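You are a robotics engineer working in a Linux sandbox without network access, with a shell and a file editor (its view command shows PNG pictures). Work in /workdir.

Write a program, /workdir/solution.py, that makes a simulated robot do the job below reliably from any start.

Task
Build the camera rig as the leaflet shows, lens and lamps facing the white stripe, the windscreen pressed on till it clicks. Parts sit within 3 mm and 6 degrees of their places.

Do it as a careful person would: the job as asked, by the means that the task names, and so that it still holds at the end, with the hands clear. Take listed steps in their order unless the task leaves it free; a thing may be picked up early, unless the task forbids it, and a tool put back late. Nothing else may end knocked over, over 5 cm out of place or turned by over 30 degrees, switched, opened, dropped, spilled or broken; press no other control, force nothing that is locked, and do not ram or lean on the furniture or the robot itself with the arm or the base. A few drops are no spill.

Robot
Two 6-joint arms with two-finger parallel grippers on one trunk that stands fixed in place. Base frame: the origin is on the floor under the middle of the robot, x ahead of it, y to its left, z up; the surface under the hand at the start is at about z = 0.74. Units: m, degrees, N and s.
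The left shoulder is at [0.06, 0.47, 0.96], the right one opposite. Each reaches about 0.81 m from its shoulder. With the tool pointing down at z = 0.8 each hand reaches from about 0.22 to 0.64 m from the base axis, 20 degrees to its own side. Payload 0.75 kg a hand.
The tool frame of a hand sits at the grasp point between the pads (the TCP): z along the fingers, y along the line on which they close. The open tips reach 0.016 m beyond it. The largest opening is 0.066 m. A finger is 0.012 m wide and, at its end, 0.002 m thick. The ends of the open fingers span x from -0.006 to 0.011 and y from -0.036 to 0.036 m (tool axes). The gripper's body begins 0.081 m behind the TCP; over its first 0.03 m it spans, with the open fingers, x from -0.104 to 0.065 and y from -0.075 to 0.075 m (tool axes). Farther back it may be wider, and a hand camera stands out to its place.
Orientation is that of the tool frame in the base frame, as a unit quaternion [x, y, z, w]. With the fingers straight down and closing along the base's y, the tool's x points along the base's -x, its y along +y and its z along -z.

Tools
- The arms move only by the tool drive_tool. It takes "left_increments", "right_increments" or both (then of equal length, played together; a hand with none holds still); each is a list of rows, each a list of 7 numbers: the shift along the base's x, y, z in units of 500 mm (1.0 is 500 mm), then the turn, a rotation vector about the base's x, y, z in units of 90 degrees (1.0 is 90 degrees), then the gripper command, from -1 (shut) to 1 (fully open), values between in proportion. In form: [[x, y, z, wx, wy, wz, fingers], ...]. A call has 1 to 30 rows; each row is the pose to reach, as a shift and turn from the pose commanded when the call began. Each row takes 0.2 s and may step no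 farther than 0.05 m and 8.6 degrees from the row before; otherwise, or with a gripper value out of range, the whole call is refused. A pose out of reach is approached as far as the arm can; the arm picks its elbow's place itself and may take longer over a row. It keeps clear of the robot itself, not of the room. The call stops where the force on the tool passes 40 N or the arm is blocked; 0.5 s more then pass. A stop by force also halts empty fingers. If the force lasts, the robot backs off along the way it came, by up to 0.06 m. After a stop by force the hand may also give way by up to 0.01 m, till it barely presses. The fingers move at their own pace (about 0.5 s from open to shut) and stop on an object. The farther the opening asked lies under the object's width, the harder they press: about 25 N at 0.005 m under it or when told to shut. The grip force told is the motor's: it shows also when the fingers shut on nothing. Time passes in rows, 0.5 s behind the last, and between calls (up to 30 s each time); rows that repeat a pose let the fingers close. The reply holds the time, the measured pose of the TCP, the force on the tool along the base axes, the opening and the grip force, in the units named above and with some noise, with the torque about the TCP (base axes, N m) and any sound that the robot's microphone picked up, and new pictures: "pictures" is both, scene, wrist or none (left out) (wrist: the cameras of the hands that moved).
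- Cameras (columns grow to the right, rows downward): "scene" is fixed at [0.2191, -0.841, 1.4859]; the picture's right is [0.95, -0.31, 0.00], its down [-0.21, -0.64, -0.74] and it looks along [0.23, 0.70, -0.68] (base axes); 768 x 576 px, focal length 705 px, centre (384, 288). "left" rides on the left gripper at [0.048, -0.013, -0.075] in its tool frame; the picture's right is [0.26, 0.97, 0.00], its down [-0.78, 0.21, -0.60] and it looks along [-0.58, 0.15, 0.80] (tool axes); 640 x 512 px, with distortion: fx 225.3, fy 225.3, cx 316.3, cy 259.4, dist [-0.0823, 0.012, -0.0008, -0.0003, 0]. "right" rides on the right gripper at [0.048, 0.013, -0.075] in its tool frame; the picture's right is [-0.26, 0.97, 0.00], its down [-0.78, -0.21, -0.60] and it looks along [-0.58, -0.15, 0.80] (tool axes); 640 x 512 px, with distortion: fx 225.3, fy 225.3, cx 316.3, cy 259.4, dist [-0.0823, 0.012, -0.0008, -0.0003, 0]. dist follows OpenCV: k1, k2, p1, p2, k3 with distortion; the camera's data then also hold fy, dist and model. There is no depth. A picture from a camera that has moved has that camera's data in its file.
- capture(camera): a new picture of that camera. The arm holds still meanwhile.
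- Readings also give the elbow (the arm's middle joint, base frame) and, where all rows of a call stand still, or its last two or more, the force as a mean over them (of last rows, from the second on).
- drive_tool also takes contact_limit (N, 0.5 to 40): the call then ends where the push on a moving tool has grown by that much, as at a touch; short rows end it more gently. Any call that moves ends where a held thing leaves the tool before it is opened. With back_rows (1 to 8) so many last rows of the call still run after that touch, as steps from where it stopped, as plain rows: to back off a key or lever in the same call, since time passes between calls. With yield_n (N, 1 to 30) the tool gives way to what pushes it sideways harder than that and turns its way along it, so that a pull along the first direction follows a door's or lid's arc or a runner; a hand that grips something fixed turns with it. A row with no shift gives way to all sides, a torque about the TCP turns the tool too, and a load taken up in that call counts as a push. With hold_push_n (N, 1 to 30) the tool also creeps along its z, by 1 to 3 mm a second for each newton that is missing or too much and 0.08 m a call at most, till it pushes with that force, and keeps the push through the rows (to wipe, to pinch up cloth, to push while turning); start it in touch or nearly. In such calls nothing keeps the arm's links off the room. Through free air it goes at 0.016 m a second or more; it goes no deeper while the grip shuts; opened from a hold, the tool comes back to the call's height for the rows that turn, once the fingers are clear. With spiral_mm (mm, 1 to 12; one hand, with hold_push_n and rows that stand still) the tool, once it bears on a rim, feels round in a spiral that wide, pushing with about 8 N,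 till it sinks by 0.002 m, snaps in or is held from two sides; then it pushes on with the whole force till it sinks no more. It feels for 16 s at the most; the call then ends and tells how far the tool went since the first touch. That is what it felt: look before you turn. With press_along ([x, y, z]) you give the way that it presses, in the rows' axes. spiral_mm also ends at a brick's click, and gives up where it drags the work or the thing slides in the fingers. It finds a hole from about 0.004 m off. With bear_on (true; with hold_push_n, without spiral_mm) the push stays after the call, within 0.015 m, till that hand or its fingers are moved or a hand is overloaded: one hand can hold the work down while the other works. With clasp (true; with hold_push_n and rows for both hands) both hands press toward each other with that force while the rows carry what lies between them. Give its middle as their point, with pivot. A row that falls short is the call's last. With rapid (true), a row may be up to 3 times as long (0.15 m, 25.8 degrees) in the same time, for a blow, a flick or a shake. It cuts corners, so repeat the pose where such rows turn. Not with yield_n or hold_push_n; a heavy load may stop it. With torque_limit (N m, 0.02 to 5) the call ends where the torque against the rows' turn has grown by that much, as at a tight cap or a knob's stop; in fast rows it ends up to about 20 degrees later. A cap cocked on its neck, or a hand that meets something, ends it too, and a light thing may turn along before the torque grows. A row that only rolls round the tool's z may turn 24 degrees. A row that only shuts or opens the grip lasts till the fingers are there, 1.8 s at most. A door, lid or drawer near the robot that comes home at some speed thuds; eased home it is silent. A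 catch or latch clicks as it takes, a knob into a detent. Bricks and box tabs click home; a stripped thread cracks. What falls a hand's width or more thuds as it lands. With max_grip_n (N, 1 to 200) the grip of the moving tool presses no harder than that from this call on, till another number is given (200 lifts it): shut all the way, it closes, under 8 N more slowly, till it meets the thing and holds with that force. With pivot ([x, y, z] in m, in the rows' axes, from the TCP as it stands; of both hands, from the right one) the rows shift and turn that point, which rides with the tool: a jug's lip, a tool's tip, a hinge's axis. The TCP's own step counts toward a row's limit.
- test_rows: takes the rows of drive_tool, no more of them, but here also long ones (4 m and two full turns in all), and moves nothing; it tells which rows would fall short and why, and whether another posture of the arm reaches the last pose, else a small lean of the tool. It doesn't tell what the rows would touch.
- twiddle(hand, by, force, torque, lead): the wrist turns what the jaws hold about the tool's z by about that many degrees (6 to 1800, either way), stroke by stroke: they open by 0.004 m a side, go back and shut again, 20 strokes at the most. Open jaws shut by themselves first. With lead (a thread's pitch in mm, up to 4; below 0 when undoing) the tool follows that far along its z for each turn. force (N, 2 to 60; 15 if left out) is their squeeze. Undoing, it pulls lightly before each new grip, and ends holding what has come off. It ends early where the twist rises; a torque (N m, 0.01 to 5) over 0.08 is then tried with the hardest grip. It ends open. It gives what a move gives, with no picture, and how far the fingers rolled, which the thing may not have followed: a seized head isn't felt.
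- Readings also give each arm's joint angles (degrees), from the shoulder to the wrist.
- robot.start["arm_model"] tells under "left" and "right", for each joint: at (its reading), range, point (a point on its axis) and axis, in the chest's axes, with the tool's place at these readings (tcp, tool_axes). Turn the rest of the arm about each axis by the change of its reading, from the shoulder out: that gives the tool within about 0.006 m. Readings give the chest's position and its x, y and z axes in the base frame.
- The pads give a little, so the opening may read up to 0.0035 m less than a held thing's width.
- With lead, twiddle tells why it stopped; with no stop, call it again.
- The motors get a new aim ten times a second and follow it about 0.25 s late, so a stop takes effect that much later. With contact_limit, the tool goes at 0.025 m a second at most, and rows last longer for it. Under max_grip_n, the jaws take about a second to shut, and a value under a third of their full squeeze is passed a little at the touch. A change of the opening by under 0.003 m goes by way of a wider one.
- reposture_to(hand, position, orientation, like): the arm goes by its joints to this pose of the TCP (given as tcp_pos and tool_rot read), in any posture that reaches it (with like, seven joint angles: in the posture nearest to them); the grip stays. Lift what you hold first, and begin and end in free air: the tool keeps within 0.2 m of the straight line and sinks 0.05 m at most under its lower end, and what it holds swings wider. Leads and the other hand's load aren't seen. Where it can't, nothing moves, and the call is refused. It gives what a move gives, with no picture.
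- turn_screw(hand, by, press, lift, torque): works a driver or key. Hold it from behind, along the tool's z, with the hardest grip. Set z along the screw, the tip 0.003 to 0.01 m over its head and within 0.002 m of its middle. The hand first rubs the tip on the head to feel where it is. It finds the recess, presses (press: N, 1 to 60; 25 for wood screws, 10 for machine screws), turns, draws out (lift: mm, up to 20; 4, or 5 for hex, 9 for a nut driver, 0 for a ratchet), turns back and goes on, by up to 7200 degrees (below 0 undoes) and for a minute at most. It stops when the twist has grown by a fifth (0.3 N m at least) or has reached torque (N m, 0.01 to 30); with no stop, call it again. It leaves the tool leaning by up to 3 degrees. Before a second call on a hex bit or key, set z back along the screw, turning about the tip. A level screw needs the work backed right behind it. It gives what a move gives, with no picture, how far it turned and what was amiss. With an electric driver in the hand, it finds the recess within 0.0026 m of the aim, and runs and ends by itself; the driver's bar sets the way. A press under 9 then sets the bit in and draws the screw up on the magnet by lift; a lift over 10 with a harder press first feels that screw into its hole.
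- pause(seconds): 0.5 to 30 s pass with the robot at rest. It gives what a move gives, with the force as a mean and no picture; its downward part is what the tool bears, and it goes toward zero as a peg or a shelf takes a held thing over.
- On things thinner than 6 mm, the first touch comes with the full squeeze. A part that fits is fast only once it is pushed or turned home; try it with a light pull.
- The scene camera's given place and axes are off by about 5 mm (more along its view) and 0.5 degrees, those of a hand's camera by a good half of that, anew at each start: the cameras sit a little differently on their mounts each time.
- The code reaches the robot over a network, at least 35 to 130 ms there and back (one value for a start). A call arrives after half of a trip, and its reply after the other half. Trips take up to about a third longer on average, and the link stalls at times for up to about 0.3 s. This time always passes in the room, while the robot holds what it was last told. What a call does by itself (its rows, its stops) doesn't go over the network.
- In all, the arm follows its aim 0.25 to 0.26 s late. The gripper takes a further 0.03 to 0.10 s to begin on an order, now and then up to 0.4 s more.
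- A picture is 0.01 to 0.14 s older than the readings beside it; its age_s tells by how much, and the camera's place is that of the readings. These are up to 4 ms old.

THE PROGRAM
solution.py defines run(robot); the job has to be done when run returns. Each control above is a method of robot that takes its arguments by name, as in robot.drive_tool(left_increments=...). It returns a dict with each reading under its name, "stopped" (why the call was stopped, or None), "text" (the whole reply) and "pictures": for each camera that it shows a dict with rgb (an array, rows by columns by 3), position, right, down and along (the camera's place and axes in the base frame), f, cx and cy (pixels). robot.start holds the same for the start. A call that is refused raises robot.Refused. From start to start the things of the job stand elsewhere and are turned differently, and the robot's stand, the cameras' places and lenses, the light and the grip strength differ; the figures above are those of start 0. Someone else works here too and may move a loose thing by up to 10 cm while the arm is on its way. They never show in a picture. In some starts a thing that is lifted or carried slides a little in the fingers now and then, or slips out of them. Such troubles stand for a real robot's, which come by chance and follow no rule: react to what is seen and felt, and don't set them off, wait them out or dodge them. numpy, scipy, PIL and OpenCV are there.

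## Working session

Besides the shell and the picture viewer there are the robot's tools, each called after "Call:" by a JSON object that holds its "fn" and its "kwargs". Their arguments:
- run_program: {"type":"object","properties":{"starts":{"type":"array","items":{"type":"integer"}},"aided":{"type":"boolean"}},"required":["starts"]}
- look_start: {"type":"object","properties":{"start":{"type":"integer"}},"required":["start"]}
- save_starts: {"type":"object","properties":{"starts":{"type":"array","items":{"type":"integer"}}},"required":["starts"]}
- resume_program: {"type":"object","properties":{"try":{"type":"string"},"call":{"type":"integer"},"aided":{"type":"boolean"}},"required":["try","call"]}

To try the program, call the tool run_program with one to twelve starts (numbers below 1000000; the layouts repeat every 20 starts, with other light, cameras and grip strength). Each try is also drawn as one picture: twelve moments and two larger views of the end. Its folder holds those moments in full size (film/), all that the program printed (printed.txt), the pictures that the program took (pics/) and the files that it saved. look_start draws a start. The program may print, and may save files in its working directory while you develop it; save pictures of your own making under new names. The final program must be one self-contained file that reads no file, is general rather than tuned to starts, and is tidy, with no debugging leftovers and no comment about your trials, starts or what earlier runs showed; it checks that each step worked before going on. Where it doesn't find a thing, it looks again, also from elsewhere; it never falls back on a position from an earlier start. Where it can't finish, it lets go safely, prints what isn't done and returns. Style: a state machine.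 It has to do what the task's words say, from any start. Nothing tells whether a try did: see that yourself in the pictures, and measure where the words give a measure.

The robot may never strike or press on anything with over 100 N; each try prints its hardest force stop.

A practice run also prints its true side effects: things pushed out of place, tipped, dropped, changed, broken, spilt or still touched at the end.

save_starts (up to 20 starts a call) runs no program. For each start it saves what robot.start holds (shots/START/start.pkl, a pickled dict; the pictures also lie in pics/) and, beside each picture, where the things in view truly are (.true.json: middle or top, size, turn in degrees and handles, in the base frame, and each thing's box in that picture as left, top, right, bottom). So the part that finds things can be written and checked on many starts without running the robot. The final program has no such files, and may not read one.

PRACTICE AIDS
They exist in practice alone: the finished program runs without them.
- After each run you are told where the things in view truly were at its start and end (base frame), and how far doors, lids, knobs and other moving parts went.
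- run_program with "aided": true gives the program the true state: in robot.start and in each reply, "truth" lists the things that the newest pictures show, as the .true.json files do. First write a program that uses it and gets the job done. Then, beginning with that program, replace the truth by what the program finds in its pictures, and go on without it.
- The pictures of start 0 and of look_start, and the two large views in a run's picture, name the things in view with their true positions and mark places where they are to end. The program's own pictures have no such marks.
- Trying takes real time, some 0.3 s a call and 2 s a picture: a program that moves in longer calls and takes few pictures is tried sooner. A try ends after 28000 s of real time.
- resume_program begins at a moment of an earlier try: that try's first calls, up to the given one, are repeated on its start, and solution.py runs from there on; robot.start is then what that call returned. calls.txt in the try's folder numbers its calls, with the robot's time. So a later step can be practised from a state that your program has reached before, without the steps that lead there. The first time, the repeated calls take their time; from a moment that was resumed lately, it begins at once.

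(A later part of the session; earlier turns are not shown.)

```bash
cd /workdir && cat src/a_geometry.py src/b_shapes.py
```

```text
"""Builds the camera rig of the leaflet with two arms.

Every thing on the table has a wire model. One Kalman filter fits these models to the edges in
the pictures and learns at the same time how the hands and cameras differ from their readings.
A planner picks the hand and grasp for each part, with a stop on the table where one grasp won't
do. A state machine fetches, fits and checks the parts in the leaflet's order.
"""
import collections
import dataclasses
import enum
import functools
import itertools
from dataclasses import dataclass

import cv2
import numpy as np
from scipy.spatial import ConvexHull
from scipy.spatial.transform import Rotation

MM = 1e-3
DEG = np.pi / 180
TABLE_Z = 0.74
UP = np.array([0.0, 0.0, 1.0])
HANDS = ("left", "right")


# ---------------------------------------------------------------- poses

def turn(vector):
    return Rotation.from_rotvec(vector).as_matrix()


def axis_turn(axis, angle):
    """Rotation matrices about a coordinate axis; the angle may be an array."""
    angle = np.asarray(angle, float)
    R = np.zeros(angle.shape + (3, 3))
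    i, j = (axis + 1) % 3, (axis + 2) % 3
    R[..., axis, axis] = 1
    R[..., i, i] = R[..., j, j] = np.cos(angle)
    R[..., j, i] = np.sin(angle)
    R[..., i, j] = -R[..., j, i]
    return R


def rot_x(angle):
    return axis_turn(0, angle)


def rot_y(angle):
    return axis_turn(1, angle)


def rot_z(angle):
    return axis_turn(2, angle)


def pose(R=np.eye(3), p=(0.0, 0.0, 0.0)):
    p = np.asarray(p, float)
    T = np.zeros(np.broadcast_shapes(R.shape[:-2], p.shape[:-1]) + (4, 4))
    T[..., :3, :3], T[..., :3, 3], T[..., 3, 3] = R, p, 1
    return T


def inv(T):
    R = np.swapaxes(T[..., :3, :3], -1, -2)
    return pose(R, -(R @ T[..., :3, 3:])[..., 0])


def apply(T, points):
    """Points moved by a pose, or rows of points by each of a stack of poses."""
    return points @ np.swapaxes(T[..., :3, :3], -1, -2) + (T[:3, 3] if T.ndim == 2 else T[..., None, :3, 3])


def shifted(T, shift):
    return pose(T[..., :3, :3], T[..., :3, 3] + shift)


def backed(T, distance):
    """A tool pose drawn back along its fingers."""
    return shifted(T, -distance * T[..., :3, 2])


def nudge(T, twist):
    """T shifted by twist[:3] and turned about its own origin by twist[3:]."""
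    return pose(turn(twist[3:]) @ T[..., :3, :3], T[..., :3, 3] + twist[:3])


def gap(A, B):
    """The twist that nudges B to A."""
    return np.r_[A[:3, 3] - B[:3, 3], Rotation.from_matrix(A[:3, :3] @ B[:3, :3].T).as_rotvec()]


def lever(R, origin):
    """Maps a twist about origin, in the axes R, to a twist about the base frame's origin."""
    M = np.zeros((6, 6))
    M[:3, :3] = M[3:, 3:] = R
    M[:3, 3:] = np.cross(origin, R.T).T
    return M


def unit(v):
    return v / np.maximum(norm(v), 1e-12)[..., None]


def norm(v):
    return np.sqrt(np.einsum("...i,...i", v, v))


def spread(*sigmas):
    """Six standard deviations, three in mm and three in degrees, in SI units."""
    values = np.repeat(sigmas, 3) if len(sigmas) == 2 else np.array(sigmas, float)
    return values * np.repeat([MM, DEG], 3)


def aimed(heading, tilt):
    """The tool's rotation with the fingers leaning from straight down toward a heading."""
    return rot_z(heading) @ rot_y(np.pi - np.asarray(tilt))


# ---------------------------------------------------------------- arm kinematics

UPPER_ARM = np.array([0.0595, 0.0, 0.3])
FOREARM = 0.3
HAND_LENGTH = 0.1998
JOINT_LOW = np.array([-60, -70, 27, -130, 10, -171]) * DEG      # the part of each joint's range that is used
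JOINT_HIGH = np.array([110, 67, 160, 130, 118, 171]) * DEG


class Chain:
    """Kinematics of one arm. Joint vectors and poses may be stacked."""

    def __init__(self, shoulder, sign):
        self.shoulder, self.sign = np.array(shoulder, float), sign

    def frames(self, q):
        """Elbow, wrist, tool pose and the six joint axes."""
        s = self.sign
        waist = rot_z(s * q[..., 0])
        upper = waist @ rot_y(q[..., 1])
        fore = upper @ rot_y(q[..., 2])
        rolled = fore @ rot_z(s * q[..., 3])
        R = rolled @ rot_y(q[..., 4]) @ rot_z(s * q[..., 5])
        elbow = self.shoulder + upper @ UPPER_ARM
        wrist = elbow + fore[..., 2] * FOREARM
        axes = [s * waist[..., 2], waist[..., 1], waist[..., 1], s * fore[..., 2], rolled[..., 1], s * R[..., 2]]
        return elbow, wrist, pose(R, wrist + R[..., 2] * HAND_LENGTH), np.stack(axes, -2)

    def forward(self, q):
        return self.frames(q)[2]

    def pivots(self, elbow, wrist):
        return np.stack(np.broadcast_arrays(self.shoulder, self.shoulder, elbow, wrist, wrist, wrist), -2)

    def jacobian(self, q, point=None):
        """Twist per joint, about the TCP or another point that rides with the tool."""
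        elbow, wrist, T, axes = self.frames(q)
        point = T[:3, 3] if point is None else point
        return np.r_[np.cross(axes, point - self.pivots(elbow, wrist)).T, axes.T]

    def weight_torque(self, q):
        """Rough torque of the arm's own weight on each joint."""
        elbow, wrist, T, axes = self.frames(q)
        links = ((0.8, (self.shoulder + elbow) / 2, 2), (0.7, (elbow + wrist) / 2, 3),
                 (1.0, wrist + T[..., :3, :3] @ [-0.01, 0, 0.09], 6))
        pivots, sideways = self.pivots(elbow, wrist), np.cross(axes, UP)
        return sum(9.81 * mass * ((centre[..., None, :] - pivots) * sideways).sum(-1) * (np.arange(6) < joints)
                   for mass, centre, joints in links)

    def inverse(self, T):
        """Joint angles with the elbow up; NaN where the pose is out of reach."""
        w = T[..., :3, 3] - T[..., :3, 2] * HAND_LENGTH - self.shoulder
        upper, offset = norm(UPPER_ARM), np.arctan2(UPPER_ARM[0], UPPER_ARM[2])
        cosine = (norm(w) ** 2 - upper ** 2 - FOREARM ** 2) / (2 * upper * FOREARM)
        cosine = np.where(np.abs(cosine) <= 1, cosine, np.nan)
        bend = np.arccos(cosine)
        waist = np.arctan2(w[..., 1], w[..., 0])
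        shoulder = (np.arctan2(norm(w[..., :2]), w[..., 2]) - offset
                    - np.arctan2(FOREARM * np.sin(bend), upper + FOREARM * cosine))
        M = np.swapaxes(rot_z(waist) @ rot_y(shoulder + bend + offset), -1, -2) @ T[..., :3, :3]
        return np.stack([self.sign * waist, shoulder, bend + offset,
                         self.sign * np.arctan2(M[..., 1, 2], M[..., 0, 2]),
                         np.arccos(M[..., 2, 2].clip(-1, 1)),
                         self.sign * np.arctan2(M[..., 2, 1], -M[..., 2, 0])], -1)

    @staticmethod
    def leeway(q):
        """Smallest distance of a joint from its limit or from a singular posture."""
        return np.nan_to_num(np.minimum(q - JOINT_LOW, JOINT_HIGH - q).min(-1), nan=-1.0)


# ---------------------------------------------------------------- models of the things (mm)

def rect(width, depth, z, x=0.0, y=0.0):
    return np.array([[x + i * width / 2, y + j * depth / 2, z] for i, j in ((-1, -1), (1, -1), (1, 1), (-1, 1))])


def ring(radius, z, x=0.0, y=0.0, corners=20):
    angles = np.arange(corners) * 2 * np.pi / corners
    return np.c_[x + radius * np.cos(angles), y + radius * np.sin(angles), np.full(corners, z)]


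def upright(points):
    """A flat outline stood up to face along y."""
    return points[:, [0, 2, 1]]


def box_corners(box):
    return np.array(list(itertools.product(*box.T)))


def evenly(weights, count):
    """So many indices, spread in proportion to the weights."""
    return np.searchsorted(np.cumsum(weights), (np.arange(count) + 0.5) / count * weights.sum())


class Shape:
    """A thing made of convex solids and pockets. Its foot is at z = 0 and its front faces -y."""

    def __init__(self, symmetry=1):
        self.symmetry = symmetry        # turns about z that leave it the same; 0 for a round thing
        self.edges = np.zeros((0, 2, 3))
        self.ridges, self.facings = np.zeros((0, 4, 3)), np.zeros((0, 2, 3))    # edges of boxes, and their faces
        self.solids, self.tubes, self.boxes = [], [], []
        self.spots, self.tones = np.zeros((0, 3)), np.zeros(0, int)
        self.templates = {}

    def lines(self, starts, ends):
        self.edges = np.r_[self.edges, np.stack([starts, ends], 1) * MM]
        return self

    def outline(self, points):
        return self.lines(points, np.roll(points, -1, 0))

    def solid(self, points, sign=1):
        self.solids.append((np.unique(ConvexHull(points * MM).equations.round(7), axis=0), sign))
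        if sign > 0:
            self.boxes.append(np.array([points.min(0), points.max(0)]) * MM)
        return self

    def spot(self, points, tone):
        self.spots = np.r_[self.spots, np.reshape(points, (-1, 3)) * MM]
        self.tones = np.r_[self.tones, np.full(len(self.spots) - len(self.tones), TONES.index(tone))]
        return self

    def patch(self, corners, tone, margin=0.0):
        """Colour samples on a quadrilateral; they replace those that lay there."""
        if margin:
            inside = ((self.spots > (corners.min(0) - margin) * MM) & (self.spots < (corners.max(0) + margin) * MM))
            self.spots, self.tones = self.spots[~inside.all(1)], self.tones[~inside.all(1)]
        if tone:
            sides = corners[[1, 3]] - corners[0]
            a, b = ((np.arange(n) + 0.5) / n for n in np.ceil(np.sqrt(norm(sides)) / 1.8).astype(int))
            self.spot(corners[0] + a[:, None, None] * sides[0] + b[:, None] * sides[1], tone)
        return self

    def decal(self, corners, tone):
        return self.outline(corners).patch(corners, tone, 2.5)

    def box(self, width, depth, z0, z1, tone, rounding=0.0, x=0.0, y=0.0):
        """A box whose edges are rounded with a radius."""
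        low, high = rect(width, depth, z0, x, y), rect(width, depth, z1, x, y)
        for face in [low, high] + [np.array([low[i], low[i - 1], high[i - 1], high[i]]) for i in range(4)]:
            self.patch(face, tone)
        middle, half = (low[0] + high[2]) / 2, (high[2] - low[0]) / 2
        self.solid(middle + box_corners(np.outer([-1, 1], half - 0.3 * rounding)))
        self.boxes[-1] = np.array([low[0], high[2]]) * MM
        for axis, *signs in itertools.product(range(3), (-1, 1), (-1, 1)):
            along, *faces = np.roll(np.eye(3), -axis, 0) * np.c_[[1, *signs]]
            core = middle + (np.outer([-1, 1], along) + sum(faces)) * (half - rounding)
            self.ridges = np.r_[self.ridges, [np.r_[core, np.multiply(faces, rounding)] * MM]]
            self.facings = np.r_[self.facings, [faces]]
        return self

    def pocket(self, width, depth, floor, top, x=0.0, y=0.0, chamfer=1.0, tone=None):
        throat = rect(width, depth, top - chamfer, x, y)
        mouth = rect(width + 2 * chamfer, depth + 2 * chamfer, top, x, y)
        self.solid(np.r_[rect(width, depth, floor, x, y), throat], -1).outline(throat)
        if chamfer:
            self.solid(np.r_[throat, mouth], -1).outline(mouth)
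        return self.patch(mouth, tone, 1.0)

    def tube(self, low, high, tone):
        """A cylinder or cone between two rings."""
        centres = low.mean(0), high.mean(0)
        self.tubes.append(tuple(v * MM for v in (*centres, norm(low[0] - centres[0]), norm(high[0] - centres[1]))))
        self.spot([low[::2] * t + high[::2] * (1 - t) for t in (0.25, 0.5, 0.75)], tone)
        self.spot([(end[::5] + end.mean(0)) / 2 for end in (low, high)], tone)
        return self.outline(low).outline(high).solid(np.r_[low, high])

    @property
    def bounds(self):
        boxes = np.array(self.boxes)
        return boxes[:, 0].min(0), boxes[:, 1].max(0)

    @property
    def centre(self):
        return np.mean(self.bounds, 0)

    @property
    def radius(self):
        low, high = self.bounds
        return norm(high - low) / 2

    def edges_from(self, eye):
        """The edges as seen from the eye, and how well each is placed; on round surfaces they shift with the view."""
        facing = (self.facings * (eye - self.ridges[:, :1])).sum(2)
        crease = (facing > 0).all(1, keepdims=True)
        out = (unit(np.where(crease, 1, np.abs(facing[:, ::-1])))[..., None] * self.ridges[:, 2:]).sum(1)
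        edges = [self.ridges[:, :2] + out[:, None], self.edges]
        for a, b, radius_a, radius_b in self.tubes:
            axis = unit(b - a)
            radial = (eye - a) - axis * ((eye - a) @ axis)
            cosine = min(radius_a / max(norm(radial), 1e-9), 0.99)
            for side in (1, -1):
                n = unit(radial) * cosine + side * np.cross(axis, unit(radial)) * np.sqrt(1 - cosine ** 2)
                edges.append([[a + n * radius_a, b + n * radius_b]])
        edges = np.concatenate(edges)
        trust = (facing > 0).any(1) / (1 + crease[:, 0] * (norm(out) / MM) ** 2)
        return edges, np.r_[trust, np.ones(len(edges) - len(trust))]

    def hides(self, eye, points, depth=0.5 * MM):
        """Whether the sight lines to the points run through the thing."""
        rays, through = points - eye, np.zeros(len(points))
        for planes, sign in self.solids:
            slope = rays @ planes[:, :3].T
            slope[np.abs(slope) < 1e-12] = 1e-12
            t = -(planes[:, :3] @ eye + planes[:, 3]) / slope
            enter, leave = np.where(slope < 0, t, 0).max(1), np.where(slope > 0, t, 1).min(1)
            through += sign * (leave.clip(None, 1) - enter.clip(0)).clip(0)
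        return through * norm(rays) > depth

    def rests(self):
        """The ways it can lie on a flat surface, with its middle over the origin; upright comes first."""
        sides = [rot_z(k * np.pi / 2) for k in range(4 // (self.symmetry or 4))]
        turns = [np.eye(3), *(rot_x(np.pi / 2) @ side for side in sides), rot_x(np.pi)]
        corners = box_corners(np.array(self.bounds) * [[1, 1, 0], [1, 1, 1]])
        return [pose(R, -np.r_[(R @ self.boxes[0].mean(0))[:2], (corners @ R[2]).min()]) for R in turns]

    def template(self, heading, height):
        """A fixed number of edge samples and colour spots, as seen from a direction (in steps of 15 degrees)."""
        if (heading, height) not in self.templates:
            direction = rot_z(heading * 15 * DEG) @ rot_y(-height * 15 * DEG) @ [1, 0, 0]
            distance = 0.3 + 2 * self.radius
            eye = self.centre + distance * direction
            points, along, weights = self.edge_samples(eye, self.radius / distance / 10)
            some = evenly(np.sqrt(weights), 60)
            shown = ~self.hides(eye, self.spots, 1.2 * MM) + 1e-9
            spots = evenly(shown / np.sqrt(np.bincount(self.tones, shown)[self.tones]), 24)
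            self.templates[heading, height] = np.r_[points[some], self.spots[spots]], along[some], self.tones[spots]
        return self.templates[heading, height]

    def edge_samples(self, eye, spacing):
        """Visible points on the edges, an angle `spacing` apart, with the edges' directions and weights."""
        edges, trust = self.edges_from(eye)
        along = edges[:, 1] - edges[:, 0]
        counts = np.ceil(norm(along) / norm(edges.mean(1) - eye) / spacing).astype(int).clip(1, 70) * (trust > 0)
        which = np.repeat(np.arange(len(edges)), counts)
        t = (np.arange(len(which)) - np.repeat(np.cumsum(counts) - counts, counts) + 0.5) / counts[which]
        points, along = edges[which, 0] + along[which] * t[:, None], unit(along)[which]
        keep = ~self.hides(eye, points) & (norm(np.cross(along, unit(points - eye))) > 0.2)
        return points[keep], along[keep], (trust / (1 + counts / 6))[which[keep]]


# Colours against the table's, as ranges of three logarithms: brightness, red over blue, green over both.
TONE_RANGES = {
    "dark": ((-9, -0.7), (-0.22, 0.15), (-0.08, 0.08)), "grey": ((-1.3, -0.2), (-0.2, -0.025), (-0.05, 0.05)),
    "white": ((-0.45, 9), (-0.2, 0.12), (-0.06, 0.06)), "pale": ((-0.8, 9), (-0.15, 0.55), (-0.06, 0.1)),
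    "red": ((-9, 0), (0.15, 9), (-9, -0.11)), "blue": ((-9, 0), (-9, -0.22), (-0.3, 0.02)),
    "green": ((-9, 0), (-0.6, 0.2), (0.18, 9)), "amber": ((-9, 0.3), (0.75, 9), (0.06, 9)),
    "orange": ((-9, 0), (0.75, 9), (-0.05, 9)), "wood": ((-1.3, 0.1), (0.25, 0.75), (0, 0.13)),
    "glass": ((-1.25, 0), (0.08, 0.55), (0, 0.2))}
TONES = tuple(TONE_RANGES)


def rack(side):
    shape = Shape().box(170, 130, 0, 18, "wood")
    shape.pocket(19, 19, 6, 18, 50 * side, 40, 0).pocket(70, 5, 6, 18, -40 * side, 40, 0)
    if side > 0:
        shape.outline(ring(11, 18, 60, -30.5))
        return shape.pocket(35, 17.5, 6, 18, 5, -30.5, 0).pocket(35, 17.5, 6, 18, -55, -30.5, 0)
    shape.pocket(24, 12, 6, 18, -58.5, -30.5, 0)
    return shape.pocket(30, 17, 6, 18, 0, -30.5, 0).pocket(35, 17, 6, 18, 58, -30.5, 0)


def on_leaflet(points):
    """A flat outline laid on the leaning leaflet."""
    return points @ rot_x(60.3 * DEG).T - [0, 96, 0]


def make_shapes():
    base = Shape().box(340, 120, 0, 22, "dark", 0.7).decal(rect(330, 10, 22.1, 0, -52), "white")
    base.pocket(50.8, 38.8, 14, 22).pocket(28.8, 14.8, 8, 22, 85, -30.5)
    base.pocket(16.8, 16.8, 6, 22, -135).pocket(16.8, 16.8, 6, 22, 135)

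    camera = Shape().box(118, 42, 0, 66, "dark", 0.7)
    camera.tube(upright(ring(24, -21, 0, 35)), upright(ring(24, -51, 0, 35)), "dark")
    camera.boxes[1:] = [np.array([[-a, -51, 35 - b], [a, -21, 35 + b]]) * MM
                        for a, b in ((25, 11), (22.5, 18), (18, 22.5), (11, 25))]
    camera.pocket(33.8, 15.8, 36, 66, 36).pocket(18.8, 18.8, 56, 66, -3).pocket(22.8, 10.8, 44, 66, -40)

    lamp = Shape().box(80, 36, 18, 74, "dark", 0.4).box(31.4, 31.4, 0, 18, "dark")
    lamp.pocket(33.8, 15.8, 44, 74, 0, 5).pocket(68.8, 3.8, 24, 74, 0, -11.5)
    lamp.outline(upright(rect(60, 36, -18.05, 0, 49))).patch(upright(rect(60, 36, -18.05, 0, 49)), "glass", 1.0)

    holder = Shape(4).box(28, 28, 13, 34, "grey", 0.4).box(18, 18, 0, 14, "grey", 1.0)
    holder.outline(ring(10.4, 33)).solid(np.r_[ring(10.4, 17), ring(11.4, 34)], -1).patch(rect(18, 18, 34), None, 2.0)

    remote = Shape(2).box(28, 14, 0, 56, "white", 2.4)
    for y in (-7.1, 7.1):
        remote.outline(upright(ring(6.8, y, 0, 41, 12))).patch(upright(rect(14, 14, y, 0, 41)), None, 2.0)
        remote.patch(upright(rect(9, 9, y, 0, 41)), "red")

    sheet, drawing = on_leaflet(rect(420, 300, 0, 0, 154.5)), on_leaflet(rect(143, 50, 0, 118.5, 48))
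    leaflet = Shape().outline(sheet).outline(drawing).solid(on_leaflet(np.r_[rect(410, 290, 0, 0, 154.5),
                                                                             rect(410, 290, -2, 0, 154.5)]))
    leaflet.boxes = [np.array([[-210, z * 0.57 - 96, z], [210, 96, z + 22]]) * MM for z in range(0, 265, 22)]
    plan = Shape().outline(drawing).patch(drawing, "dark").patch(on_leaflet(rect(143, 8, 0, 118.5, 16)), "white")
    plan.patch(on_leaflet(rect(143, 8, 0, 118.5, 80)), "white").boxes.append(drawing[::2] * MM)

    return {
        "leaflet": leaflet, "plan": plan, "base": base, "camera": camera, "lamp": lamp, "holder": holder, "remote": remote,
        "left rack": rack(1), "right rack": rack(-1),
        "riser": Shape(2).box(50, 38, 0, 26, "red", 0.4).patch(rect(30, 18, 26), None, 2.0)
                         .box(30, 18, 26, 36, "pale", 0.4),
        "battery": Shape(2).box(33, 15, 0, 48, "blue", 1.3).decal(rect(24.3, 8.2, 47.8), "white"),
        "drive": Shape(2).box(22, 10, 0, 44, "orange", 1.3),
        "microphone": Shape(0).tube(ring(10, 0), ring(10, 46), "pale").tube(ring(10, 46), ring(10, 64), "dark"),
        "windscreen": Shape(0).tube(ring(18, 0), ring(18, 33), "green").tube(ring(18, 33), ring(11, 40), "green"),
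        "pole": Shape(4).box(16, 16, 0, 85, "pale", 1.2),
        "filter": Shape(2).box(68, 3, 0, 54, "amber").box(29.5, 6, 54, 70, "amber", 1.0),
    }


SHAPES = make_shapes()

# What stands in the racks: kind and the place of its foot.
RACK_STOCK = {"left rack": (("pole", (50, 40, 6)), ("filter", (-40, 40, 6))),
              "right rack": (("pole", (-50, 40, 6)), ("filter", (40, 40, 6)), ("drive", (-58.5, -30.5, 6)))}
STOCK = {"base": 1, "left rack": 1, "right rack": 1, "leaflet": 1, "camera": 1, "lamp": 2, "riser": 1, "windscreen": 1,
         "battery": 3, "holder": 1, "microphone": 1, "remote": 1, "pole": 2, "filter": 2, "drive": 1}

# A finger in the tool's axes with its pad at y = 0: two convex hulls, and its sharp edges.
FINGER_HULLS = (
    np.array([[-1, -0.3, 17], [12, -0.3, 17], [-1, 2.5, 17], [12, 2.5, 17],
              [-22, 5, -40], [23, 3, -42], [-22, 12, -40], [-13, 24, -42], [19, 24, -42]]) * MM,
    np.array([[-22, 5, -40], [23, 3, -42], [28, 4, -48], [30, 5, -57], [22, 6, -75], [-22, 6, -62], [-19, 6, -75],
              [23, 24, -42], [28, 25, -48], [30, 26, -57], [20, 33, -75], [-15, 33, -75]]) * MM)
FINGER_EDGES = np.array([[[10.9, 0.55, 16.4], [1.45, 0.28, 15.75]], [[-1.13, 0.14, 15.55], [-20.7, 5.52, -38.8]],
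                         [[9.29, 1.24, 13.9], [16.2, 15.7, -20.0]]])


def sphere_grid(xs, ys, zs, radius):
    return [(x, y, z, radius) for x in xs for y in ys for z in zs]


# Spheres (x, y, z, radius) that fill a finger, and the rest of the hand.
FINGER_SPHERES = np.array(
    sphere_grid((2, 6, 10), (1.2,), (15,), 1.2) + sphere_grid((0, 5, 10), (2.7,), (9,), 2.5)
    + sphere_grid((-2, 4, 10), (5,), (1,), 3.7) + sphere_grid((-5, 3, 10), (7.5,), (-9,), 5)
    + sphere_grid((-8, 1, 10), (10.5,), (-22,), 7.5) + sphere_grid((-11, 1, 13), (15,), (-39,), 10)
    + sphere_grid((-8, 16), (19,), (-60,), 14)) * MM
HAND_SPHERES = np.array(
    sphere_grid((-20, 20), (-55, -28, 0, 28, 55), (-100,), 21) + sphere_grid((-85, -55), (-15, 15), (-102, -132), 21)
    + sphere_grid((48,), (-12, 12), (-92,), 19) + sphere_grid((0,), (-35, 35), (-130,), 38)
    + sphere_grid((0,), (0,), (-165, -205), 42)) * MM
PLATFORM = np.array([[-0.25, -0.61, 0.78], [0.18, 0.61, 0.835]])        # the plate that the arms stand on
BOTH_FINGERS = np.array([[1, 1, 1], [1, -1, 1]])


def on_fingers(points, opening):
    """Points of the finger model on both fingers, in the tool's axes."""
    return np.stack([(points + [0, opening / 2, 0]) * side for side in BOTH_FINGERS])


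def hand_spheres(openings):
    """Centres and radii of the spheres of a whole hand, for one opening or several; the body has a margin."""
    spheres = np.r_[FINGER_SPHERES, FINGER_SPHERES * [1, -1, 1, 1], HAND_SPHERES + [0, 0, 0, 4 * MM]]
    side = np.repeat([1, -1, 0], [len(FINGER_SPHERES), len(FINGER_SPHERES), len(HAND_SPHERES)])
    return spheres[:, :3] + np.multiply.outer(openings, np.outer(side, [0, 0.5, 0])), spheres[:, 3]
```

```bash
cd /workdir && cat src/c_view.py src/d_belief.py
```

```text
# ---------------------------------------------------------------- pictures

BINS = 12           # directions of edges that are told apart
PIXEL_SIGMA = 0.45


def bin_of(normal):
    return np.round(np.arctan2(normal[..., 1], normal[..., 0]) / np.pi * BINS).astype(int) % BINS


def across(tangent):
    return unit(tangent)[..., ::-1] * [-1, 1]


def table_grid(x0, x1, y0, y1, step):
    x, y = np.meshgrid(np.arange(x0, x1, step), np.arange(y0, y1, step), indexing="ij")
    return np.stack([x, y, np.full_like(x, TABLE_Z)], -1)


class View:
    """One picture. Points are given in the camera's axes."""

    def __init__(self, picture, camera):
        self.camera, self.rgb = camera, np.asarray(picture["rgb"])
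        self.f, self.centre = float(picture["f"]), (float(picture["cx"]), float(picture["cy"]))
        self.dist = [float(k) for k in picture.get("dist", np.zeros(5))]
        self.size = self.rgb.shape[1::-1]
        self.image = cv2.GaussianBlur(np.sqrt(self.rgb.astype(np.float32) + 4) * 16, (0, 0), 0.6)
        self.sight = np.pad(np.full(np.subtract(self.size[::-1], 6), 255, np.uint8), 3)     # how far, in cm
        self.explained, self.maps = np.zeros_like(self.sight), {}
        self.shares = {}        # for each thing, the share of its edges that this picture has met

    def project(self, points):
        depth = np.maximum(points[..., 2], 1 * MM)
        x, y = points[..., 0] / depth, points[..., 1] / depth
        k1, k2, p1, p2 = self.dist[:4]
        r = x * x + y * y
        g = 1 + k1 * r + k2 * r * r + 2 * (p1 * y + p2 * x)
        return np.stack([(x * g + p2 * r) * self.f + self.centre[0], (y * g + p1 * r) * self.f + self.centre[1]], -1)

    def slopes(self, points):
        """The points' pixels, and how these move with the points."""
        uv = self.project(points[..., None, :] + np.r_[np.zeros((1, 3)), np.eye(3) * 1e-6])
        return uv[..., 0, :], np.swapaxes(uv[..., 1:, :] - uv[..., :1, :], -1, -2) / 1e-6

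    def cells(self, uv):
        """Rows and columns of pixels, kept within the picture."""
        return tuple((uv[..., i] + 0.5).clip(0, self.size[i] - 1).astype(np.int32) for i in (1, 0))

    def sees(self, points, uv=None):
        uv = self.project(points) if uv is None else uv
        return (self.sight[self.cells(uv)] > 100 * points[..., 2]) & (points[..., 2] > 20 * MM)

    def hull(self, points, border):
        """The pixels within the convex hull of points."""
        mask = np.zeros_like(self.sight)
        t = np.linspace(0, 0.5, 4)[:, None, None, None]
        points = (points[:, None] * t + points * (1 - t)).reshape(-1, 3)
        points = points[points[:, 2] > np.maximum(4 * MM, 0.3 * norm(points[:, :2]))]
        if len(points):
            hull = cv2.convexHull(self.project(points).clip(-4000, 4000).round().astype(np.int32))
            cv2.fillConvexPoly(mask, hull, 1)
            cv2.polylines(mask, [hull], True, 1, 2 * border + 1)
        return mask.view(bool)

    def cover(self, points, border, depth=None):
        """Marks the convex hull of points as hiding what lies behind it, or beyond a depth."""
        depth = points[:, 2].min() if depth is None else depth
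        np.minimum(self.sight, np.uint8(np.clip(100 * depth, 0, 255)), out=self.sight, where=self.hull(points, border))

    def match(self, uv, normal, reach):
        """Offset along each normal to the nearest clear edge, and its contrast."""
        span = np.ceil(reach) + 1.5
        steps = np.arange(-span, span + 0.1, 0.5)
        line = uv[:, None] + normal[:, None] * steps[:, None]
        grids = ((line + across(normal)[:, None] * side).astype(np.float32) for side in (-1.3, 0, 1.3))
        profile = sum(cv2.remap(self.image, grid, None, cv2.INTER_CUBIC, borderMode=cv2.BORDER_REPLICATE)
                      for grid in grids) / 3
        slope = np.sqrt(((profile[:, 2:] - profile[:, :-2]) ** 2).mean(2))
        before, at, after, steps = slope[:, :-2], slope[:, 1:-1], slope[:, 2:], steps[2:-2]
        merit = ((at >= before) & (at > after)) * np.minimum(at, 30) ** 0.7 * np.exp(-0.5 * (steps / reach / 0.6) ** 2)
        best = np.arange(len(uv)), merit.argmax(1)
        before, at, after = before[best], at[best], after[best]
        offset = steps[best[1]] + 0.25 * (before - after) / np.minimum(before - 2 * at + after, -1e-6)
        found = merit[best] > 0
        return np.where(found, offset, 0), found * at

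    def edge_map(self, slack):
        """For each direction, how clear an edge lies within `slack` pixels."""
        if 0 not in self.maps:
            self.maps[0] = self.find_edges()
        if slack not in self.maps:
            kernel = np.ones((2 * slack - 1,) * 2, np.uint8)
            self.maps[slack] = np.array([cv2.blur(cv2.dilate(layer, kernel), (slack // 2 * 2 + 3,) * 2)
                                         for layer in self.maps[0]])
            if slack == 1:
                self.maps[1] = np.minimum(self.maps[1], 127) * 2
        return self.maps[slack]

    def tone_map(self):
        """For each tone, how well each pixel has it. The bright, plain part of the table is the yardstick."""
        if "tones" not in self.maps:
            rgb = cv2.GaussianBlur(self.rgb.astype(np.float32), (0, 0), 0.8) + 6
            table = apply(inv(self.camera.place()), table_grid(0.3, 0.7, -0.45, 0.45, 0.01).reshape(-1, 3))
            table = rgb[self.cells(self.project(table[self.sees(table)]))]
            table = table if len(table) > 100 else rgb[self.sight == 255][::50]
            table = table[table.std(1) < 0.12 * table.mean(1)]
            table = np.median(table[np.argsort(table.sum(1))[int(0.6 * len(table)):]], 0)
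            mixing = np.array([[1 / 3, 1 / 3, 1 / 3], [1, 0, -1], [-0.5, 1, -0.5]])
            features = cv2.split(cv2.transform(np.log(rgb / table), mixing))
            self.maps["tones"] = np.array([
                255 * np.min([np.minimum(feature - low, high - feature) / soft + 0.5
                              for feature, (low, high), soft in zip(features, ranges, (0.3, 0.04, 0.04))], 0).clip(0, 1)
                for ranges in TONE_RANGES.values()], np.uint8)
        return self.maps["tones"]

    def find_edges(self):
        gx, gy = (cv2.Sobel(self.image, -1, i, 1 - i, scale=1 / 8) for i in (1, 0))
        xx, yy, xy = (cv2.transform(a * b, np.ones((1, 3)) / 3) for a, b in ((gx, gx), (gy, gy), (gx, gy)))
        size = np.sqrt(xx + yy)
        clear = ((size - 1) / 5).clip(0, 1) * (size / (cv2.dilate(size, np.ones((3, 3), np.uint8)) + 0.1)) ** 2
        clear = (clear * (self.sight > 0) * 255).astype(np.uint8)
        angle = (cv2.phase(xx - yy, 2 * xy) / (2 * np.pi) * 256).astype(np.uint8)
        tables = np.cos((np.arange(256) / 256 - np.arange(BINS)[:, None] / BINS) * np.pi) ** 12 * 255
        return np.array([cv2.multiply(clear, cv2.LUT(angle, table.astype(np.uint8)), scale=1 / 255)
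                         for table in tables])


@dataclass
class Outline:
    """Samples of a thing's edges, placed in a camera's axes, and the point that twists turn them about."""
    points: np.ndarray
    along: np.ndarray
    weights: np.ndarray
    pivot: np.ndarray

    def moved(self, twist):
        R = turn(twist[3:])
        return Outline((self.points - self.pivot) @ R.T + self.pivot + twist[:3], self.along @ R.T,
                       self.weights, self.pivot + twist[:3])

    def flow(self, view):
        """Pixels, the edges' normals there, and how the pixels move with a twist."""
        uv, G = view.slopes(self.points)
        normal = across((G @ self.along[..., None])[..., 0])
        return uv, normal, np.concatenate([G, np.cross((self.points - self.pivot)[:, None], G)], -1)

    def doubt(self, view, covariance):
        """By how many pixels the edges may be off."""
        _, normal, J = self.flow(view)
        J = (normal[:, None] @ J)[:, 0]
        return np.sqrt(np.percentile(((J @ covariance) * J).sum(1), 80))

    def search(self, view, covariance, rng):
        """The twist that lays the samples on edges, found by drawing from ever narrower clouds."""
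        values, vectors = np.linalg.eigh(covariance)
        root = vectors * np.sqrt(values.clip(0))
        doubt = self.doubt(view, covariance)
        some = rng.permutation(len(self.points))[:250]
        few = Outline(self.points[some], self.along[some], np.sqrt(self.weights[some]), self.pivot)
        uv, normal, J = few.flow(view)
        J, bins = (J @ root).reshape(-1, 6).T.astype(np.float32), bin_of(normal)
        best = np.zeros((1, 6))
        for slack, step in ((7, 7), (7, 7), (3, 3), (3, 3), (1, 1.5), (1, 0.8))[0 if doubt > 6 else 2 if doubt > 2 else 4:]:
            if len(best) == 1:
                draws = rng.normal(size=(int(np.clip(300 * doubt, 600, 4000)), 6)) * 1.3
            else:
                spreading = np.linalg.cholesky(np.linalg.inv(J @ J.T / len(uv) / step ** 2 + 4 * np.eye(6)))
                draws = np.repeat(best, 25, 0) + rng.normal(size=(25 * len(best), 6)) @ spreading.T * 0.6
            draws = np.r_[best, draws]
            rows, columns = view.cells(uv.astype(np.float32) + (draws.astype(np.float32) @ J).reshape(-1, *uv.shape))
            merit = view.edge_map(slack)[bins, rows, columns] @ few.weights / few.weights.sum() / 255
            best = draws[np.argsort(0.004 * (draws ** 2).sum(1) - merit)[:30]]
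        return root @ best[0]

    def fit(self, view, covariance, twist, reach):
        """Draws the samples onto the edges. Gives the twist, its information and pull, and the share that fits."""
        for reach in (reach, (reach + 1.5) / 2, 1.5):
            uv, normal, J = self.moved(twist).flow(view)
            J = (normal[:, None] @ J)[:, 0]
            offset, contrast = view.match(uv, normal, reach)
            step = np.zeros(6)
            for _ in range(4):
                inlier = 1 / (1 + ((offset - J @ step) / (0.25 + reach / 3)) ** 2) ** 2
                weighted = J.T * (inlier * ((contrast - 1.5) / 5).clip(0, 1) * self.weights / PIXEL_SIGMA ** 2)
                information, pull = weighted @ J, weighted @ offset
                step = np.linalg.solve(np.eye(6) + covariance @ information,
                                       covariance @ (pull + information @ twist)) - twist
            twist = twist + step
        met = ((contrast - 1.5) / 2.5).clip(0, 1) / (1 + (offset - J @ step) ** 2)
        return twist, information, pull - information @ step, np.average(met, weights=np.sqrt(self.weights))

    def model_error(self, view):
        """Covariance of the twist that small faults of the model and of the edges' look may feign."""
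        distance, ray = norm(self.pivot), unit(self.pivot)
        blur = 0.12 * MM + 0.15 * distance / view.f
        angle = blur / (norm(self.points - self.points.mean(0)).mean() + 1 * MM)
        error = np.diag(np.repeat([blur, angle], 3) ** 2)
        error[:3, :3] += np.outer(ray, ray) * (0.5 * angle * distance) ** 2
        return error


# ---------------------------------------------------------------- what is believed, and how surely

class Frame:
    """A pose relative to a parent frame, or to the base frame, with six error states in the filter."""

    def __init__(self, T, parent=None):
        self.T, self.parent, self.slot = T, parent, None

    def place(self):
        return self.T if self.parent is None else self.parent.place() @ self.T

    def own_lever(self):
        return lever(np.eye(3) if self.parent is None else self.parent.place()[:3, :3], self.place()[:3, 3])

    def jacobian(self, states):
        """Twist about the base frame's origin per error state."""
        J = np.zeros((6, states)) if self.parent is None else self.parent.jacobian(states)
        J[:, self.slot] = self.own_lever()
        return J

    def correct(self, error):
        self.T = nudge(self.T, error)

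    def rides_on(self, frame):
        return self.parent is not None and (self.parent is frame or self.parent.rides_on(frame))


class Body(Frame):
    """A thing in the room."""

    def __init__(self, kind, T, parent=None):
        super().__init__(T, parent)
        self.kind, self.shape = kind, SHAPES[kind]

    def middle(self):
        return apply(self.place(), self.shape.centre)


class Hand(Frame):
    """Where a hand truly is for a reading: the arm's foot, the joints' zeros, gains and sag, and some play."""

    PLAY = spread(0.8, 0.3)
    SIGMA = np.r_[PLAY, spread(2.0, 0.5), np.array([0.8, 1.0, 1.2, 2.0, 2.5, 2.0]) * DEG,
                  np.array([0, 0.1, 0.2, 0.8, 1.0, 0.5]) * DEG, np.full(6, 0.004)]
    MID_POSTURE = np.array([45, 15, 85, 0, 75, 0]) * DEG

    def __init__(self, chain, q):
        super().__init__(None)
        self.chain, self.q, self.errors = chain, q, np.zeros(len(self.SIGMA))

    def joint_error(self, q):
        zero, sag, gain = self.errors[12:].reshape(3, 6)
        return zero + sag * self.chain.weight_torque(q) + gain * (q - self.MID_POSTURE)

    def foot(self):
        shoulder = pose(p=self.chain.shoulder)
        return nudge(shoulder, self.errors[6:12]) @ inv(shoulder)

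    def true_pose(self, q):
        return nudge(self.foot() @ self.chain.forward(q + self.joint_error(q)), self.errors[:6])

    def reading_for(self, T):
        """The joint readings at which the hand is truly at T; NaN where that is out of reach."""
        q = self.chain.inverse(inv(self.foot()) @ nudge(T, -self.errors[:6]))
        return q - self.joint_error(q - self.errors[12:18])

    def place(self):
        if self.T is None:
            self.T = self.true_pose(self.q)
        return self.T

    def jacobian(self, states):
        at_tcp = lever(np.eye(3), self.place()[:3, 3])
        J = np.zeros((6, states))
        joints = at_tcp @ self.chain.jacobian(self.q)
        J[:, self.slot] = np.c_[at_tcp, lever(np.eye(3), self.chain.shoulder), joints,
                                joints * self.chain.weight_torque(self.q), joints * (self.q - self.MID_POSTURE)]
        return J

    def correct(self, error):
        self.errors, self.T = self.errors + error, None


class Belief:
    """The filter over all frames."""

    def __init__(self):
        self.frames, self.P = [], np.zeros((0, 0))

    def add(self, frame, sigma):
        frame.slot = slice(len(self.P), len(self.P) + len(sigma))
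        self.frames.append(frame)
        self.P = np.pad(self.P, (0, len(sigma)))
        self.loosen(frame, sigma)
        return frame

    def remove(self, frame):
        self.P = np.delete(np.delete(self.P, frame.slot, 0), frame.slot, 1)
        self.frames.remove(frame)
        start = 0
        for other in self.frames:
            other.slot = slice(start, start + other.slot.stop - other.slot.start)
            start = other.slot.stop

    def loosen(self, frame, sigma, R=np.eye(3)):
        """Adds doubt to a frame's pose, along the axes R of its parent."""
        root = np.diag(sigma)
        root[:6] = lever(R, np.zeros(3)) @ root[:6]
        self.P[frame.slot, frame.slot] += root @ root.T

    def attach(self, frame, parent):
        """Lets the frame ride on another from now on, where it is."""
        J, place = frame.jacobian(len(self.P)), frame.place()
        frame.parent, frame.T = parent, place
        if parent is not None:
            J, frame.T = J - parent.jacobian(len(self.P)), inv(parent.place()) @ place
        rows = np.linalg.solve(frame.own_lever(), J)
        self.P[frame.slot] = rows @ self.P
        self.P[:, frame.slot] = self.P @ rows.T

    def snapshot(self, frame):
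        """A frame that stays where the given one is now."""
        copy = self.add(Frame(np.eye(4), frame), np.zeros(6))
        self.attach(copy, None)
        return copy

    def move_hand(self, hand, q):
        """New readings: the play is the more renewed, the farther the joints have gone."""
        kept = np.exp(-norm(q - hand.q) / 0.6)
        play = slice(hand.slot.start, hand.slot.start + 6)
        self.P[play] *= kept
        self.P[:, play] *= kept
        self.P[play, play] += np.diag(Hand.PLAY ** 2) * (1 - kept ** 2)
        hand.errors[:6] *= kept
        hand.q, hand.T = q, None

    def relative(self, frame, other, point):
        """Twist of a frame against another per error state, about a point and in the other's axes."""
        J = frame.jacobian(len(self.P)) - other.jacobian(len(self.P))
        return np.linalg.solve(lever(other.place()[:3, :3], point), J)

    def covariance(self, frame, other, point):
        A = self.relative(frame, other, point)
        return A @ self.P @ A.T

    def update(self, linearise, information, pull=np.zeros(6)):
        """Takes in a measured twist; linearise() gives what is left of it, and its Jacobian."""
        applied = np.zeros(len(self.P))
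        for _ in range(4):
            residual, A = linearise()
            K = self.P @ A.T
            blend = np.linalg.inv(np.eye(6) + information @ A @ K)
            step = K @ blend @ (pull + information @ (residual + A @ applied)) - applied
            for frame in self.frames:
                if step[frame.slot].any():
                    frame.correct(step[frame.slot])
            applied += step
            if norm((A @ step)[3:]) < 1 * DEG:
                break
        self.P -= K @ blend @ information @ K.T
        self.P = (self.P + self.P.T) / 2

    def pin(self, frame, T, sigma, R=np.eye(3)):
        """Takes in that a frame's pose is T within sigma, along the axes R of its parent."""
        A = np.zeros((6, len(self.P)))
        A[:, frame.slot] = np.eye(6)
        root = lever(R, np.zeros(3)) / sigma
        self.update(lambda: (gap(T, frame.T), A), root @ root.T)
```

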